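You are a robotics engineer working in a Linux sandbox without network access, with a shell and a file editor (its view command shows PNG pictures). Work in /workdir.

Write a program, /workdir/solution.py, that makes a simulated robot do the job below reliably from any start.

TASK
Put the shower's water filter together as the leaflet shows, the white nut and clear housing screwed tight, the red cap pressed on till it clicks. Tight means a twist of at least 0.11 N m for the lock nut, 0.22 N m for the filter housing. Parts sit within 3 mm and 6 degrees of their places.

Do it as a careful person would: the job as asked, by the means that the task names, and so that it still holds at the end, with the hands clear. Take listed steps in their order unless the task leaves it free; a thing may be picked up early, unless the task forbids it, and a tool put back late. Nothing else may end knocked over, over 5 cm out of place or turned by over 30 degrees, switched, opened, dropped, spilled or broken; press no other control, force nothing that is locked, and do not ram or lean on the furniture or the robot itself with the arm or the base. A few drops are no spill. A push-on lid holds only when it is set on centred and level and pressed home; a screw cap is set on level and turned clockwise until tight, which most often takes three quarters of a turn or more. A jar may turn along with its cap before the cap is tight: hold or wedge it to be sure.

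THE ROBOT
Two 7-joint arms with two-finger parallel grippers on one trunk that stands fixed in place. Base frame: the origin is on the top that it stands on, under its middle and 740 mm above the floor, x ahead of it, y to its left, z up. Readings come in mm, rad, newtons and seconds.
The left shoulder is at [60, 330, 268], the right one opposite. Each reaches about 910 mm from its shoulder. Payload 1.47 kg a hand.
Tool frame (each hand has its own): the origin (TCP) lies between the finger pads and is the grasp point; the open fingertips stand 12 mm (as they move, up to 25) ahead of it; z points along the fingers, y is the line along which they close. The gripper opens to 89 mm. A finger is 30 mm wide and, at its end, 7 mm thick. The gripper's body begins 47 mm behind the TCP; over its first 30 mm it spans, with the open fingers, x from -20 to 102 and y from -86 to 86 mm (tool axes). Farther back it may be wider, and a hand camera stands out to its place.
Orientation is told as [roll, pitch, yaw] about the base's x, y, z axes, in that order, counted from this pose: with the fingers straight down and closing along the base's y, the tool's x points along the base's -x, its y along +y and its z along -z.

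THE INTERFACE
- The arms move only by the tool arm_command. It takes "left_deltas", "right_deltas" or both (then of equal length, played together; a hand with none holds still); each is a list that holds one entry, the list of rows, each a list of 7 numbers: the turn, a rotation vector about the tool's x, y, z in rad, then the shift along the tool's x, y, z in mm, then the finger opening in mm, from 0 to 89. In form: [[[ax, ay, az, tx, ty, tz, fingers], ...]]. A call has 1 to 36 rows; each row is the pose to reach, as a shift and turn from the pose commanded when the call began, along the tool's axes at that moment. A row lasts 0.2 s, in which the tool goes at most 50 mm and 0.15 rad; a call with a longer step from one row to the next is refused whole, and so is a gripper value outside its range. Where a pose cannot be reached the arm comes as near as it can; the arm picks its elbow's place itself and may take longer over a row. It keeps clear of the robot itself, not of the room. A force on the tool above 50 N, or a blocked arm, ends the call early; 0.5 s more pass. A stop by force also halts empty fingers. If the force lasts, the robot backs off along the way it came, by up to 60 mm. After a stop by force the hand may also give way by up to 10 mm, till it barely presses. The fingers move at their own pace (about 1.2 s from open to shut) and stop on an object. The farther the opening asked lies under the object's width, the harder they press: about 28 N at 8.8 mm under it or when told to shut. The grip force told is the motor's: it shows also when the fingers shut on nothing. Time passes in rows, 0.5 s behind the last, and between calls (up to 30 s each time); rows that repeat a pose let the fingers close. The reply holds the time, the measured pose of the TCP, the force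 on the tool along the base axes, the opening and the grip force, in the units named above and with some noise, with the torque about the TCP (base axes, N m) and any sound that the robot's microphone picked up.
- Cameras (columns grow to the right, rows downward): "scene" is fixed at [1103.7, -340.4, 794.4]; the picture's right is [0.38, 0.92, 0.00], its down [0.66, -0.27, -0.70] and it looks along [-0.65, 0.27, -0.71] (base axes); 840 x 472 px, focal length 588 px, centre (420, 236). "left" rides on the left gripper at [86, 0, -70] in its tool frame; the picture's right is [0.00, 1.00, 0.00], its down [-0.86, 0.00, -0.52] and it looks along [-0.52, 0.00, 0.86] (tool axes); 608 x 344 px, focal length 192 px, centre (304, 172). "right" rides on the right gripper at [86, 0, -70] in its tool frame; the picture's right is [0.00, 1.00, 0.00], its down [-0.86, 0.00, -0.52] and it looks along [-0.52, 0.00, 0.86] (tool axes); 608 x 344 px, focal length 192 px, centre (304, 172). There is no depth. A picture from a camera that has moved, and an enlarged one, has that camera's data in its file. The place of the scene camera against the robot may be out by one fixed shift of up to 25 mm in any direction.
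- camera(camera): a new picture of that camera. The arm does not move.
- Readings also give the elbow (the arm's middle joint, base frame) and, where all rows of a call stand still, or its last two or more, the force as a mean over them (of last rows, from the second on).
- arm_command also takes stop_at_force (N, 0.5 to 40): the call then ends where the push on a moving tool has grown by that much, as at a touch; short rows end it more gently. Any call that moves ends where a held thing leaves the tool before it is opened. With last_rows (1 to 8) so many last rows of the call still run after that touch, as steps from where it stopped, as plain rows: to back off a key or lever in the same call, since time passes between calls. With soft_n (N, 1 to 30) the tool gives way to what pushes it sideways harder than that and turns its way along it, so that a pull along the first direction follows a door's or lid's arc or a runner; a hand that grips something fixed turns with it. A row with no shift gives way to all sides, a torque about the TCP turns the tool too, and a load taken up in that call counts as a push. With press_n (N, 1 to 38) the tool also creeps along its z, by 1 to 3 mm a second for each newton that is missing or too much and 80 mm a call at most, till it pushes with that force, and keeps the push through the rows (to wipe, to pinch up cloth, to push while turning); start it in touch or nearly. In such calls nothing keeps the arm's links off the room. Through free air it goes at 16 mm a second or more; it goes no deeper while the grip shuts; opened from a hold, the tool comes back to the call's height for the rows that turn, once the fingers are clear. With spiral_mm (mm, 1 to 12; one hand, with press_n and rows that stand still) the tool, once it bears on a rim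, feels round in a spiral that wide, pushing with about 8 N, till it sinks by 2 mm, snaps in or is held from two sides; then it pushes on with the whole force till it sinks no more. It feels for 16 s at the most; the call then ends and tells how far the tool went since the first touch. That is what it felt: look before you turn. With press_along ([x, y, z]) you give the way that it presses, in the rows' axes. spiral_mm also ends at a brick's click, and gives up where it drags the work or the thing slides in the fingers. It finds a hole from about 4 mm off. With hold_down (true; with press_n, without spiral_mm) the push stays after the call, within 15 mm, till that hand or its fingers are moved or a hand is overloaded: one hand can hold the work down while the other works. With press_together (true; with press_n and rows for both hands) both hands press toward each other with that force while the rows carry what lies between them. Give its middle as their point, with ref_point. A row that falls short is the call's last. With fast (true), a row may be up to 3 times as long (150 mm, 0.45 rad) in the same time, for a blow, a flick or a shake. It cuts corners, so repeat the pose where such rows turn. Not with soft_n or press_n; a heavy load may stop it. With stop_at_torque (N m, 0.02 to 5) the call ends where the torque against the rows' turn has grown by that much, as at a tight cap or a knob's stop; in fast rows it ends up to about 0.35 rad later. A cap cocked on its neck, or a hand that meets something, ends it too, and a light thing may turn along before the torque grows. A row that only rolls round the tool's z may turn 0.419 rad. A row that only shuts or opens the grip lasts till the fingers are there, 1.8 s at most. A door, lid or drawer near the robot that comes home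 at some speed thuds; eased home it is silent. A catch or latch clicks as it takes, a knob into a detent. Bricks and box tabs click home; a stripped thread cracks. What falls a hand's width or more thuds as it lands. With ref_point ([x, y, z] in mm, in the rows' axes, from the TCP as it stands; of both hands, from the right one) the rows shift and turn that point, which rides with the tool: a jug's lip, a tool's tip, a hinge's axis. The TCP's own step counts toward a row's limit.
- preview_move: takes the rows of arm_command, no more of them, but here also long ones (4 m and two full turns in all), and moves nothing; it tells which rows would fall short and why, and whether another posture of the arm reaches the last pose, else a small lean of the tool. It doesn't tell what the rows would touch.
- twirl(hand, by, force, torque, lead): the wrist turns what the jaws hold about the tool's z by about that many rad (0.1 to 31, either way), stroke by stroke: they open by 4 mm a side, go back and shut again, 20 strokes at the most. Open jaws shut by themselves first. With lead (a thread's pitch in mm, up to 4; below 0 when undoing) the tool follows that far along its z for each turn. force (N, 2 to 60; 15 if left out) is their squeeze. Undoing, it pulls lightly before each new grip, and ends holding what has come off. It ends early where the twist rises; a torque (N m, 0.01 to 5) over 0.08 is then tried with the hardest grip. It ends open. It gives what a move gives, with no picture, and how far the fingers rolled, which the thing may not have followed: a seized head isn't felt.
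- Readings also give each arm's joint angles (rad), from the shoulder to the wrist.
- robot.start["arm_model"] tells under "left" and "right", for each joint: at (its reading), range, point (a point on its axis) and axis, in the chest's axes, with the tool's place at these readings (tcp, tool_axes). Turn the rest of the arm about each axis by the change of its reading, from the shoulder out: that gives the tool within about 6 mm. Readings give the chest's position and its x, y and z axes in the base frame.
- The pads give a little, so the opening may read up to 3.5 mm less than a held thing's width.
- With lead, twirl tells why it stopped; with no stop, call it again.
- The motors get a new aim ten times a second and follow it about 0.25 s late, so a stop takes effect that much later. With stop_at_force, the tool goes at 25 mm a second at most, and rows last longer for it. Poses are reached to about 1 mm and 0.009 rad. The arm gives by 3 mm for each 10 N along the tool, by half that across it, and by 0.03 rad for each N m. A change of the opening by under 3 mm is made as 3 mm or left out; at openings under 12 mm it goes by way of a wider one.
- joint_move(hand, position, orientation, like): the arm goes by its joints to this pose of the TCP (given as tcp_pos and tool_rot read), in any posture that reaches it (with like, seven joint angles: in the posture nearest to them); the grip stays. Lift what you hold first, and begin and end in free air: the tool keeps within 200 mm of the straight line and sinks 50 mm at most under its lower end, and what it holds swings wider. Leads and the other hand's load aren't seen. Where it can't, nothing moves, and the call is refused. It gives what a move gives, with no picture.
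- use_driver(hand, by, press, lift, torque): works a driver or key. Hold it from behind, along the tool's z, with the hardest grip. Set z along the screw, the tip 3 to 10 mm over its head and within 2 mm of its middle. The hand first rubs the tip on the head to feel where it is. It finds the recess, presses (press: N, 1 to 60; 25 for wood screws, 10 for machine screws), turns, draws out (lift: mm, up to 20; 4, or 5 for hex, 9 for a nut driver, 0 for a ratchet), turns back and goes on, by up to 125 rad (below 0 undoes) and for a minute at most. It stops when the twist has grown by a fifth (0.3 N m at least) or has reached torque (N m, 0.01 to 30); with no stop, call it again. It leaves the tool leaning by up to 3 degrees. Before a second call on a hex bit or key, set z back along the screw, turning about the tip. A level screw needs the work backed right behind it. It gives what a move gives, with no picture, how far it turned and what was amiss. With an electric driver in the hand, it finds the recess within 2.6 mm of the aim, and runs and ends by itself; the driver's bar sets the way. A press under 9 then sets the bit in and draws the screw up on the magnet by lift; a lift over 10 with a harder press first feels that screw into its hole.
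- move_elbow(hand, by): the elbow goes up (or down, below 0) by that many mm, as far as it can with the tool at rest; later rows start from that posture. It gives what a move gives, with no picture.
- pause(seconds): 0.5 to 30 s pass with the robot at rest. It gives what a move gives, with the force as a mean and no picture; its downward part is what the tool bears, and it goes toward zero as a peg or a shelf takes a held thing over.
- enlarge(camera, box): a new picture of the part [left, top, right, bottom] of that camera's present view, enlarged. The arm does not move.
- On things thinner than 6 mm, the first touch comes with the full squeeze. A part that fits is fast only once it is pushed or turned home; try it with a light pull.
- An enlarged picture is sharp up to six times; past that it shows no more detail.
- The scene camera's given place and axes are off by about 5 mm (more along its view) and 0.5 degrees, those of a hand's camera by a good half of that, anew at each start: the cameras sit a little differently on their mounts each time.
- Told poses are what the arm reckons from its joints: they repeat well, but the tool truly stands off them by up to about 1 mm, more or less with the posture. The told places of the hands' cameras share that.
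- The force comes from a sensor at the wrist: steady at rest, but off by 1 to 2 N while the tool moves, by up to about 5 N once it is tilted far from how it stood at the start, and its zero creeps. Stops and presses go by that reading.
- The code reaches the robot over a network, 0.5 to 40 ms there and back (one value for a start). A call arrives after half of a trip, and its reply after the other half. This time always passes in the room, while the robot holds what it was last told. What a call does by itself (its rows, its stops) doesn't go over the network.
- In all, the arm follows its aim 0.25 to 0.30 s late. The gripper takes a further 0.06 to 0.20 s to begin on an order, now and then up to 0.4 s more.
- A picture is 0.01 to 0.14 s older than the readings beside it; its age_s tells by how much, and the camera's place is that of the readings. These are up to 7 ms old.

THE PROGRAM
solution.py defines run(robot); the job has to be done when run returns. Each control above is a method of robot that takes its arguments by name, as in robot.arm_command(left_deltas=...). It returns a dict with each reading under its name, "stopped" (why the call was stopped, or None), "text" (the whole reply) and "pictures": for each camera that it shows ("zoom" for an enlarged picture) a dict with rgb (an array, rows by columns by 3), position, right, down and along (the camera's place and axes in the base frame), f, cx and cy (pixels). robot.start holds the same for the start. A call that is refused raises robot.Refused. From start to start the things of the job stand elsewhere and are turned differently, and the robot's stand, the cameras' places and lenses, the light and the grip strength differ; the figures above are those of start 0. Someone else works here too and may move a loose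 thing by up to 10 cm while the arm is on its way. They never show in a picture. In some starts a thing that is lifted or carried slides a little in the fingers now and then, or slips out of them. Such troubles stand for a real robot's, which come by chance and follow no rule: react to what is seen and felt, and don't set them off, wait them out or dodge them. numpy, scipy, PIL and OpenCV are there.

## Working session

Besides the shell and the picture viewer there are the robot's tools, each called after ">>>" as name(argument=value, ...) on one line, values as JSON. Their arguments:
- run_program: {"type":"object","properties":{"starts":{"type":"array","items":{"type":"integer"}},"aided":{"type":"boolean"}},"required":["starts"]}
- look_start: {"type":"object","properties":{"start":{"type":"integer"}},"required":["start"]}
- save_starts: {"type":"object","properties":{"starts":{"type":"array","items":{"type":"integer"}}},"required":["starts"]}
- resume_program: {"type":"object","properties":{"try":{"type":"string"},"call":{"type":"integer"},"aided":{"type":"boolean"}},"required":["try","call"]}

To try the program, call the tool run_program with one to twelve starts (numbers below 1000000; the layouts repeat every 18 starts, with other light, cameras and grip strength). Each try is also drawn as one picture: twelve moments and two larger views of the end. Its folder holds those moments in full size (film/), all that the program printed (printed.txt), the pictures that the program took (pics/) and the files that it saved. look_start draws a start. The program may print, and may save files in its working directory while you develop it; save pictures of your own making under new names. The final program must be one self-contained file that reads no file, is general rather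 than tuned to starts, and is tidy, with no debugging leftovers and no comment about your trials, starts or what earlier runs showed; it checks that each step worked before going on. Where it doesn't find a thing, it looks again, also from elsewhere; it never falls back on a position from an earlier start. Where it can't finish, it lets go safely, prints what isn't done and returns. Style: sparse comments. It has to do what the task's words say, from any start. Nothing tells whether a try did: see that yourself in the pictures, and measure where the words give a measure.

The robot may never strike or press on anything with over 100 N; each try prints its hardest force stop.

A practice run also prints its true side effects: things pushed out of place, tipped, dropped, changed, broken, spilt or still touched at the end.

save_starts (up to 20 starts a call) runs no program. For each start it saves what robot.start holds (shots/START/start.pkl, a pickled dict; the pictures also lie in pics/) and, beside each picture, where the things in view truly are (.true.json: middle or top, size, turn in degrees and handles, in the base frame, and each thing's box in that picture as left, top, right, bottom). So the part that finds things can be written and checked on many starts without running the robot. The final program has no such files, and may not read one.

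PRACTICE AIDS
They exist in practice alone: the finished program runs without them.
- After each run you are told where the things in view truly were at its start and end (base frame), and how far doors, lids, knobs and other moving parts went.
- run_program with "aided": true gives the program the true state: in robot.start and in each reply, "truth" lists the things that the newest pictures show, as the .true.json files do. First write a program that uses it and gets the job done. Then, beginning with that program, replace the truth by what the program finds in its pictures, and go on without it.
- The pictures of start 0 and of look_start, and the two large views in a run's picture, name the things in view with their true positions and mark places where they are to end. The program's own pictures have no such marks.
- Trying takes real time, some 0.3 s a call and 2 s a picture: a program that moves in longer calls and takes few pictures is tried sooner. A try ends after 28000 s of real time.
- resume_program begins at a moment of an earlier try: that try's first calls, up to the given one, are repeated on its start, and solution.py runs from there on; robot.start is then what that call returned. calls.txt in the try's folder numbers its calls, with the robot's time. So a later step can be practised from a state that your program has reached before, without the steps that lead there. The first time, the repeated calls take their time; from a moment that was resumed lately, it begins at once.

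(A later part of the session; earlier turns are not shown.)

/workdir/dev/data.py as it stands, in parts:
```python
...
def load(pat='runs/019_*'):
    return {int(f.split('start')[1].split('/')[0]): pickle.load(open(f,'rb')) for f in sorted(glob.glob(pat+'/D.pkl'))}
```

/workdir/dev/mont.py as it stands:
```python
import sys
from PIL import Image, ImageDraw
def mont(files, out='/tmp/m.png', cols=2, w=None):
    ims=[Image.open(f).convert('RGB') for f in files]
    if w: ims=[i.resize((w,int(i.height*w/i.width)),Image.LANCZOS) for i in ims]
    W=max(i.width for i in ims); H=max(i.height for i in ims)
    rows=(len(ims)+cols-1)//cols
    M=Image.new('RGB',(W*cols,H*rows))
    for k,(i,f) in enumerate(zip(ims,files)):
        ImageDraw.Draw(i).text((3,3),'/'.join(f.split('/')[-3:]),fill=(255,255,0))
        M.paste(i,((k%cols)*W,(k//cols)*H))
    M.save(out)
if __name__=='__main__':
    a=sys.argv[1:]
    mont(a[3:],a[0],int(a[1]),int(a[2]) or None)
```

View /workdir/start0/pics/000_scene.png

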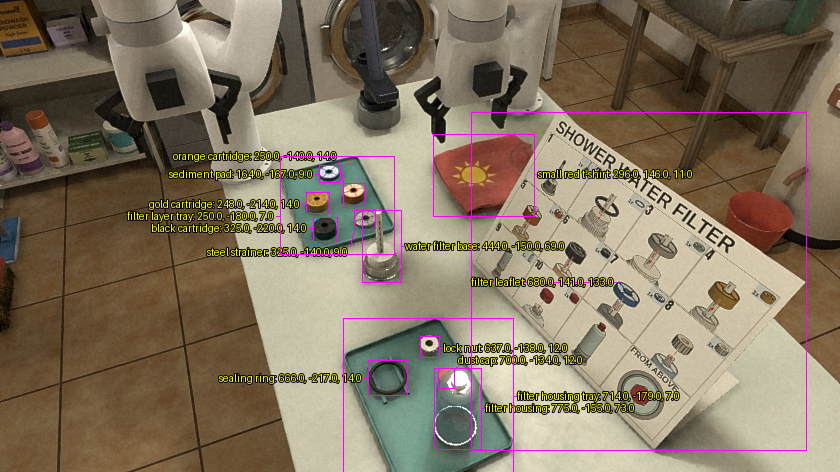

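```bash
cd /workdir; cat dev/e5.py; echo ----; cat dev/e6.py; echo ----; cat dev/v0.py | head -80; python3 - <<'E'
import json,glob
for s in range(18):
    T={}
    for f in glob.glob(f'shots/{s}/pics/*.true.json'):
        for t in json.load(open(f))['things']: T[t['name']]=t
    print(s,' '.join(f"{n.replace('filter ','')[:9]}:{int(t['centre'][0])},{int(t['centre'][1])}" for n,t in T.items()), T.get('filter leaflet',{}).get('yaw'))
E
```

```text
def run(robot):
    b = Bot(robot); h = 'right'
    b.grip[h] = 68
    sc = b.cam('scene')
    p0 = b.pos(h); R = b.rot(h); c = np.array([660, -217, 14.])
    for g in [52, 49, 46, 42, 36]:
        b.move(h, g=g, hold=3); b.show(h, f'g{g}')
        b.move(h, p0 + [0, 0, 15], R, step=5); b.show(h); print(b.T['sealing ring'])
        look(b, h, c + [0, 0, 15], 40, f'a{g}')
        b.move(h, p0, R, step=5)
    b.move(h, g=68, hold=3)
----
def run(robot):
    b = Bot(robot); sc = b.cam('scene')
    B = np.array([460, -146, 0.]); h = 'right'; tilt = 0.7
    top = 42
    b.move(h, b.pos(h) + [0, 0, 30])
    for n, az in [('steel strainer', -1.57), ('gold cartridge', -2.2), ('orange cartridge', -1.57), ('black cartridge', -1.57), ('sediment pad', 3.0)]:
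        t = b.T[n]; c = np.array(t['centre']); z0, z1 = t['foot_top_z']; H = z1 - z0
        R = lean(az, tilt); u = np.array([np.cos(az), np.sin(az), 0])
        go(b, h, [c[0], c[1], 210], R)
        b.move(h, [c[0], c[1], 90], R, g=54); b.show(h, n)
        C = lambda z: [(6.4, z), (8.1, z), (19.45, z), (21.05, z)]
        p = look(b, h, c, 30); c2, s = fit(p, c, C(z1)); print(c2, s)
        cu, cw = corner(42, tilt); cw += 1.2
        tgt = np.r_[c2, z0 + (1.5 if H < 15 else 5) + cw] - u * (cu + 1)
        b.move(h, tgt + [0, 0, 10], R, stop_at_force=4); b.move(h, tgt, R, stop_at_force=4); b.show(h)
        b.move(h, g=0, hold=2); b.show(h)
        off = np.r_[c2, z1] - b.pos(h)
        b.move(h, np.r_[tgt[:2], 210], R); b.show(h); print(b.T[n])
        az = 0.3; R2 = lean(az, tilt); u = np.array([np.cos(az), np.sin(az), 0]); off = R2 @ R.T @ off; R = R2
        go(b, h, np.r_[B[:2], 210] - u * 70, R)
        b.move(h, np.r_[B[:2], 145 + H] - off - u * 70, R)
        CB = BASE if top == 42 else [BASE[0], BASE[3]] + C(top)[2:]
        p = look(b, h, B + [0, 0, 60], 50); B2, s = fit(p, B, CB); print(B2, s); draw(p, B2, CB, n[:3] + '1')
        X = b.pos(h) + off
        p = look(b, h, X, 30); c3, s = fit(p, X, C(X[2])); print(c3 - X[:2], s)
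        off[:2] = c3 - b.pos(h)[:2]
        b.move(h, np.r_[B2, 143 + H] - off, R); settle(b, h, np.r_[B2, 141 + H] - off, R); b.show(h); print(np.r_[B2, 141 + H] - off, b.T[n]['centre'], b.T[n]['tilt'])
        look(b, h, np.r_[B2, 141 + H], 25, n[:3] + '2')
        b.move(h, np.r_[B2, top + H - 3] - off, R, step=5, stop_at_force=3); b.show(h); print(b.pos(h) + off, top + H)
        b.move(h, g=54, hold=1); b.show(h); print(b.T[n], b.T['water filter base']['centre'])
        b.move(h, np.r_[b.pos(h)[:2], 210], R); top += H
    b.zoom('scene', sc, B + [0, 0, 80], 80, 'b1')
----
from scipy.optimize import least_squares
def fixcam(p, Rt, cal):
    q = dict(p); E = Rt @ Rot.from_rotvec(cal[3:]).as_matrix() @ Rt.T
    q['position'] = p['position'] + Rt @ cal[:3]
    for k in ('right', 'down', 'along'): q[k] = E @ p[k]
    return q
def rays(p, uv):
    uv = np.asarray(uv, float)
    return p['along'] + ((uv[..., :1] - p['cx']) * p['right'] + (uv[..., 1:] - p['cy']) * p['down']) / p['f']
def on_plane(p, uv, z):
    d = rays(p, uv)
    return p['position'] + d * ((z - p['position'][2]) / d[..., 2])[..., None]
def sample(img, uv):
    uv = (uv - 0.5).astype(np.float32)
    return cv2.remap(img, uv[..., 0], uv[..., 1], cv2.INTER_LINEAR, borderMode=cv2.BORDER_REPLICATE)
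def polar(p, c, z, rs, n=72):
    a = np.arange(n) * 2 * np.pi / n
    X = np.stack([c[0] + np.outer(np.cos(a), rs), c[1] + np.outer(np.sin(a), rs), np.full((n, len(rs)), z)], -1)
    uv = project(p, X)
    if 'sm' not in p: p['sm'] = cv2.GaussianBlur(p['rgb'].astype(np.float32), (0, 0), 1.2)
    return sample(p['sm'], uv), uv
def edge_pts(p, c, z, r, w, n=72):
    rs = r + np.arange(-w, w + 1e-6, 0.1)
    v, uv = polar(p, c, z, rs, n)
    g = np.linalg.norm(np.gradient(v, axis=1), axis=2)
    k = g[:, 1:-1].argmax(1) + 1; i = np.arange(n)
    ok = (g[i, k] >= g[i, k - 1]) & (g[i, k] >= g[i, k + 1])
    H, W = p['rgb'].shape[:2]; u = uv[i, k]
    ok &= (u[:, 0] > 2) & (u[:, 0] < W - 2) & (u[:, 1] > 2) & (u[:, 1] < H - 2)
    return u[ok], g[i, k][ok]
def flat(p, c, z, half, res):
    t = np.arange(-round(half / res), round(half / res) + 1) * res
    X = np.stack([*np.meshgrid(c[0] + t, c[1] + t, indexing='ij'), np.full((len(t), len(t)), float(z))], -1)
    uv = project(p, X)
    px = res * p['f'] / np.linalg.norm(np.r_[c[:2], z] - p['position'])
    im = cv2.GaussianBlur(p['rgb'].astype(np.float32), (0, 0), max(0.9, 0.6 * px))
    return sample(im, uv)
def circle_map(p, c, circles, w, res, n=60):
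    m = round(w / res); S = np.zeros((2 * m + 1, 2 * m + 1), np.float32); G = {}
    for r, z in circles:
        if z not in G:
            half = w + max(a for a, b in circles if b == z) + 3 * res
            im = np.log(flat(p, c, z, half, res) + 12)
            G[z] = cv2.Sobel(im, -1, 0, 1) / 8 / res, cv2.Sobel(im, -1, 1, 0) / 8 / res
        gx, gy = G[z]; o = gx.shape[0] // 2
        xx, xy, yy = (gx * gx).mean(2), (gx * gy).mean(2), (gy * gy).mean(2)
        k = 1 / (xx + yy + 0.03 ** 2) ** 0.5 / ((xx + yy) ** 0.5 + 0.15)
        A, B = (xx - yy) * k, 2 * xy * k
        for a in (np.arange(n) + 0.3) * 2 * np.pi / n:
            i, j = o + round(r * np.cos(a) / res), o + round(r * np.sin(a) / res)
            S += np.cos(2 * a) * A[i - m:i + m + 1, j - m:j + m + 1] + np.sin(2 * a) * B[i - m:i + m + 1, j - m:j + m + 1]
    return S / n / len(circles)
def fit(p, c, circles, w=6):
    c = np.array(c[:2], float)
    for w_, res in ((w, 0.4), (0.8, 0.1)):
        S = circle_map(p, c, circles, w_, res)
        i = np.array(np.unravel_index(S.argmax(), S.shape))
        c = c + (i - S.shape[0] // 2) * res
    return c, float(S.max())
BASE = [(33.7, 5.0), (28.3, 23.0), (23.6, 41.6), (5.3, 137)]
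def draw(p, c, circles, name):
    im = p['rgb'].copy(); a = np.linspace(0, 2 * np.pi, 40)
    for r, z in circles:
        for u in project(p, np.stack([c[0] + r * np.cos(a), c[1] + r * np.sin(a), a * 0 + z], 1)):
            cv2.circle(im, tuple(np.round((u - 0.5) * 8).astype(int).tolist()), 6, (255, 0, 255), -1, cv2.LINE_AA, 3)
    Image.fromarray(im).save(name + '.png')
def corner(g, tilt):
    tip = np.interp(g, [0, 14, 28, 42, 50, 60, 75, 89], [24.3, 24.8, 24.8, 23.6, 22.7, 20.6, 17, 12])
    return tip * np.sin(tilt) - 15 * np.cos(tilt), tip * np.cos(tilt) + 15 * np.sin(tilt)
CAL = np.array([-1.248, 0.692, -0.827, 0.0033, 0.001, 0.009])
def look(b, h, X, rad, name=None):
    R = b.rot(h); cp = b.pos(h) + R @ [86, 0, -70]
    p = dict(position=cp, right=R[:, 1], down=R @ [-0.856, 0, -0.517], along=R @ [-0.517, 0, 0.856], f=191.7, cx=304, cy=172, rgb=np.zeros((344, 608)))
    return fixcam(b.zoom(h, p, X, rad, name), R, CAL)
def settle(b, h, p, R=None, n=3):
    for k in range(n):
        b.move(h, p, R)
        if np.linalg.norm((b.pos(h) - p)[:2]) < 0.3: break
def solve(b, h, p, R):
    if not hasattr(b, 'kin'): b.kin = {k: Kin(b.r.start, k) for k in ('left', 'right')}
0 water bas:444,-150 sealing r:666,-217 steel str:325,-140 gold cart:248,-214 orange ca:250,-140 black car:325,-220 sediment :164,-167 lock nut:637,-138 housing:775,-155 dust cap:700,-134 leaflet:680,141 small red:296,146 layer tra:250,-180 housing t:714,-179 12.0
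1 water bas:484,-107 sealing r:636,-204 steel str:325,-140 gold cart:193,-237 orange ca:250,-140 black car:325,-220 sediment :108,-216 lock nut:621,-121 housing:754,-162 dust cap:683,-128 layer tra:250,-180 leaflet:737,139 small red:296,146 housing t:690,-175 -9.0
2 water bas:460,-3 sealing r:551,208 steel str:490,-125 gold cart:570,-216 orange ca:490,-200 black car:570,-125 sediment :636,-292 lock nut:469,189 housing:503,324 dust cap:473,252 leaflet:246,164 housing t:519,260 layer tra:530,-200 small red:204,-154 92.0
3 water bas:460,-146 sealing r:660,-216 steel str:325,-140 gold cart:199,-300 orange ca:250,-140 black car:325,-220 sediment :118,-75 lock nut:635,-135 housing:772,-160 dust cap:698,-135 small red:296,146 leaflet:650,124 layer tra:250,-180 12.0
4 water bas:462,-177 sealing r:660,-216 steel str:339,-188 gold cart:180,-72 orange ca:265,-176 black car:326,-267 sediment :191,-164 lock nut:635,-135 housing:772,-160 dust cap:698,-135 leaflet:658,125 small red:296,146 layer tra:258,-216 3.0
5 water bas:440,-154 sealing r:653,-204 steel str:325,-140 gold cart:165,-72 orange ca:250,-140 black car:325,-220 sediment :175,-193 lock nut:624,-124 housing:762,-143 dust cap:687,-121 small red:296,146 leaflet:671,128 layer tra:250,-180 -16.0
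6 water bas:485,-145 sealing r:651,-209 steel str:326,-138 gold cart:197,-210 orange ca:251,-139 black car:327,-218 sediment :176,-140 lock nut:627,-127 housing:763,-153 dust cap:690,-128 layer tra:251,-179 leaflet:708,145 small red:296,146 housing t:701,-173 -6.0
7 water bas:465,-114 sealing r:650,-213 steel str:327,-166 gold cart:239,-264 orange ca:252,-165 black car:326,-246 sediment :161,-183 lock nut:629,-131 housing:765,-161 dust cap:692,-133 leaflet:626,80 small red:296,146 layer tra:252,-205 housing t:702,-179 1.0
8 water bas:484,-112 sealing r:660,-216 steel str:325,-140 gold cart:149,-69 orange ca:250,-140 black car:325,-220 sediment :242,-206 lock nut:635,-135 housing:772,-160 dust cap:698,-135 leaflet:703,127 small red:296,146 layer tra:250,-180 housing t:710,-180 16.0
9 water bas:489,-164 sealing r:652,-206 steel str:330,-160 gold cart:195,-236 orange ca:255,-154 black car:324,-239 sediment :180,-149 lock nut:628,-125 housing:765,-152 dust cap:691,-126 layer tra:252,-194 leaflet:710,125 small red:296,146 -5.0
10 water bas:490,-181 sealing r:656,-214 steel str:336,-175 gold cart:204,-247 orange ca:263,-157 black car:318,-253 sediment :115,-105 lock nut:632,-132 housing:768,-159 dust cap:695,-133 leaflet:632,80 layer tra:254,-196 small red:296,146 housing t:706,-178 3.0
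11 water bas:486,-119 sealing r:656,-186 steel str:325,-140 gold cart:238,-240 orange ca:250,-140 black car:325,-220 sediment :175,-140 lock nut:640,-103 housing:773,-143 dust cap:702,-110 small red:296,146 layer tra:250,-180 leaflet:734,140 13.0
12 water bas:519,157 sealing r:566,310 steel str:490,-25 gold cart:586,-103 orange ca:490,-100 black car:570,-25 sediment :422,-209 lock nut:485,285 housing:510,422 dust cap:485,348 leaflet:259,278 housing t:530,360 layer tra:530,-100 small red:204,-54 80.0
13 water bas:507,-177 sealing r:656,-206 steel str:330,-139 gold cart:210,-204 orange ca:255,-137 black car:329,-219 sediment :160,-115 lock nut:627,-127 housing:765,-144 dust cap:690,-123 leaflet:671,143 small red:296,146 layer tra:254,-177 -11.0
14 water bas:528,-123 sealing r:660,-216 steel str:338,-175 gold cart:216,-250 orange ca:264,-165 black car:328,-255 sediment :190,-155 lock nut:635,-135 housing:772,-160 dust cap:698,-135 small red:296,146 layer tra:259,-205 None
15 water bas:459,-164 sealing r:642,-188 steel str:329,-124 gold cart:234,-213 orange ca:255,-130 black car:336,-204 sediment :173,-289 lock nut:621,-106 housing:756,-137 dust cap:683,-109 small red:296,146 leaflet:741,147 layer tra:258,-170 housing t:694,-154 -3.0
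16 water bas:475,-134 sealing r:653,-186 steel str:325,-140 gold cart:104,-157 orange ca:250,-140 black car:325,-220 sediment :199,-71 lock nut:638,-103 housing:771,-144 dust cap:700,-110 small red:296,146 leaflet:649,134 layer tra:250,-180 housing t:707,-156 7.0
17 water bas:533,-20 sealing r:566,210 steel str:473,-123 gold cart:509,-263 orange ca:474,-198 black car:553,-122 sediment :638,-331 lock nut:485,185 housing:510,322 dust cap:485,248 leaflet:249,165 layer tra:514,-198 housing t:530,260 small red:204,-154 95.0
```

```bash
cd /workdir; python3 dev/mont.py /tmp/m.png 2 840 shots/2/pics/000_scene.png shots/12/pics/000_scene.png shots/17/pics/000_scene.png shots/3/pics/000_scene.png; cat runs/020_start3/printed.txt | cut -c1-900
```

```text
0.26 {'stopped': None, 'text': 'every row is in reach', 'every row is in reach': ''}
0.97 {'stopped': None, 'text': 'right hand would fall short: row 2, 3 (row 2: the arm is stretched; short by 384.0 mm and 0.0 rad; another posture of the arm reaches the last pose)', 'right hand would fall short': 'row 2, 3 (row 2: the arm is stretched; short by 384.0 mm and 0.0 rad; another posture of the arm reaches the last pose)'}
0.18 {'stopped': None, 'text': 'every row is in reach', 'every row is in reach': ''}
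1.44 {'stopped': None, 'text': "right hand would fall short: row 2, 3 (row 2: the arm would meet the robot's body; short by 0.0 mm and 0.838 rad; another posture of the arm reaches the last pose)", 'right hand would fall short': "row 2, 3 (row 2: the arm would meet the robot's body; short by 0.0 mm and 0.838 rad; another posture of the arm reaches the last pose)"}
0.74 {'stopped': None, 'text': "right hand would fall short: row 1 (row 1: the arm would meet the robot's body; short by 35.0 mm and 0.0 rad; no clear posture reaches the last pose from here)", 'right hand would fall short': "row 1 (row 1: the arm would meet the robot's body; short by 35.0 mm and 0.0 rad; no clear posture reaches the last pose from here)"}
0.96 {'stopped': None, 'text': 'right hand would fall short: row 1 (row 1: the arm would meet the other arm; short by 47.0 mm and 0.0 rad; no clear posture reaches the last pose from here; it does with the tool turned by [0.192, -0.192, 0.0] rad about the base axes)', 'right hand would fall short': 'row 1 (row 1: the arm would meet the other arm; short by 47.0 mm and 0.0 rad; no clear posture reaches the last pose from here; it does with the tool turned by [0.192, -0.192, 0.0] rad about the base axes)'}
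{'stopped': None, 't': 0.0, 'left_tcp_pos': [386.9, 58.8, 338.7], 'left_tool_rot': [-0.002, -0.002, -0.002], 'left_contact_force': [0.0, 0.0, 0.0], 'left_wrist_torque': [0.0, 0.0, 0.0], 'left_gripper_width': 88.9, 'left_grip_force': 0.1, 'left_joint angles': [0.627, -0.187, 0.058, 1.923, 0.012, 1.403, -2.461], 'left_elbow': [56.1, 328.9, 566.0], 'right_tcp_pos': [343.1, -310.1, 352.7], 'right_tool_rot': [0.002, 0.002, 0.005], 'right_contact_force': [0.0, 0.0, 0.0], 'right_wrist_torque': [0.0, 0.0, 0.0], 'right_gripper_width': 88.9, 'right_grip_force': 0.1, 'right_joint angles': [1.155, -0.922, -0.618, 2.218, -0.483, 1.726, -2.478], 'right_elbow': [4.0, -532.0, 478.9], 'chest position': [0.0, 0.2, 267.9], 'chest axes': [[1.0, -0.0002, 0.0], [0.0002, 1.0, 0.0], [0.0, 0.0, 1.0]], 'truth': [{'name': 'water filter base', 'centre': [460.0, -146.0, 69.0], 'size': [70.0, 70.0, 137.0], 'yaw': 72.
{'position': array([301. ,  58. , 408.3]), 'right': array([ 9.0e-04,  1.0e+00, -2.3e-03]), 'down': array([8.557e-01, 4.000e-04, 5.174e-01]), 'along': array([ 0.5174, -0.0024, -0.8557]), 'f': 191.7, 'cx': 304.0, 'cy': 172.0, 'age_s': 0.026}
```

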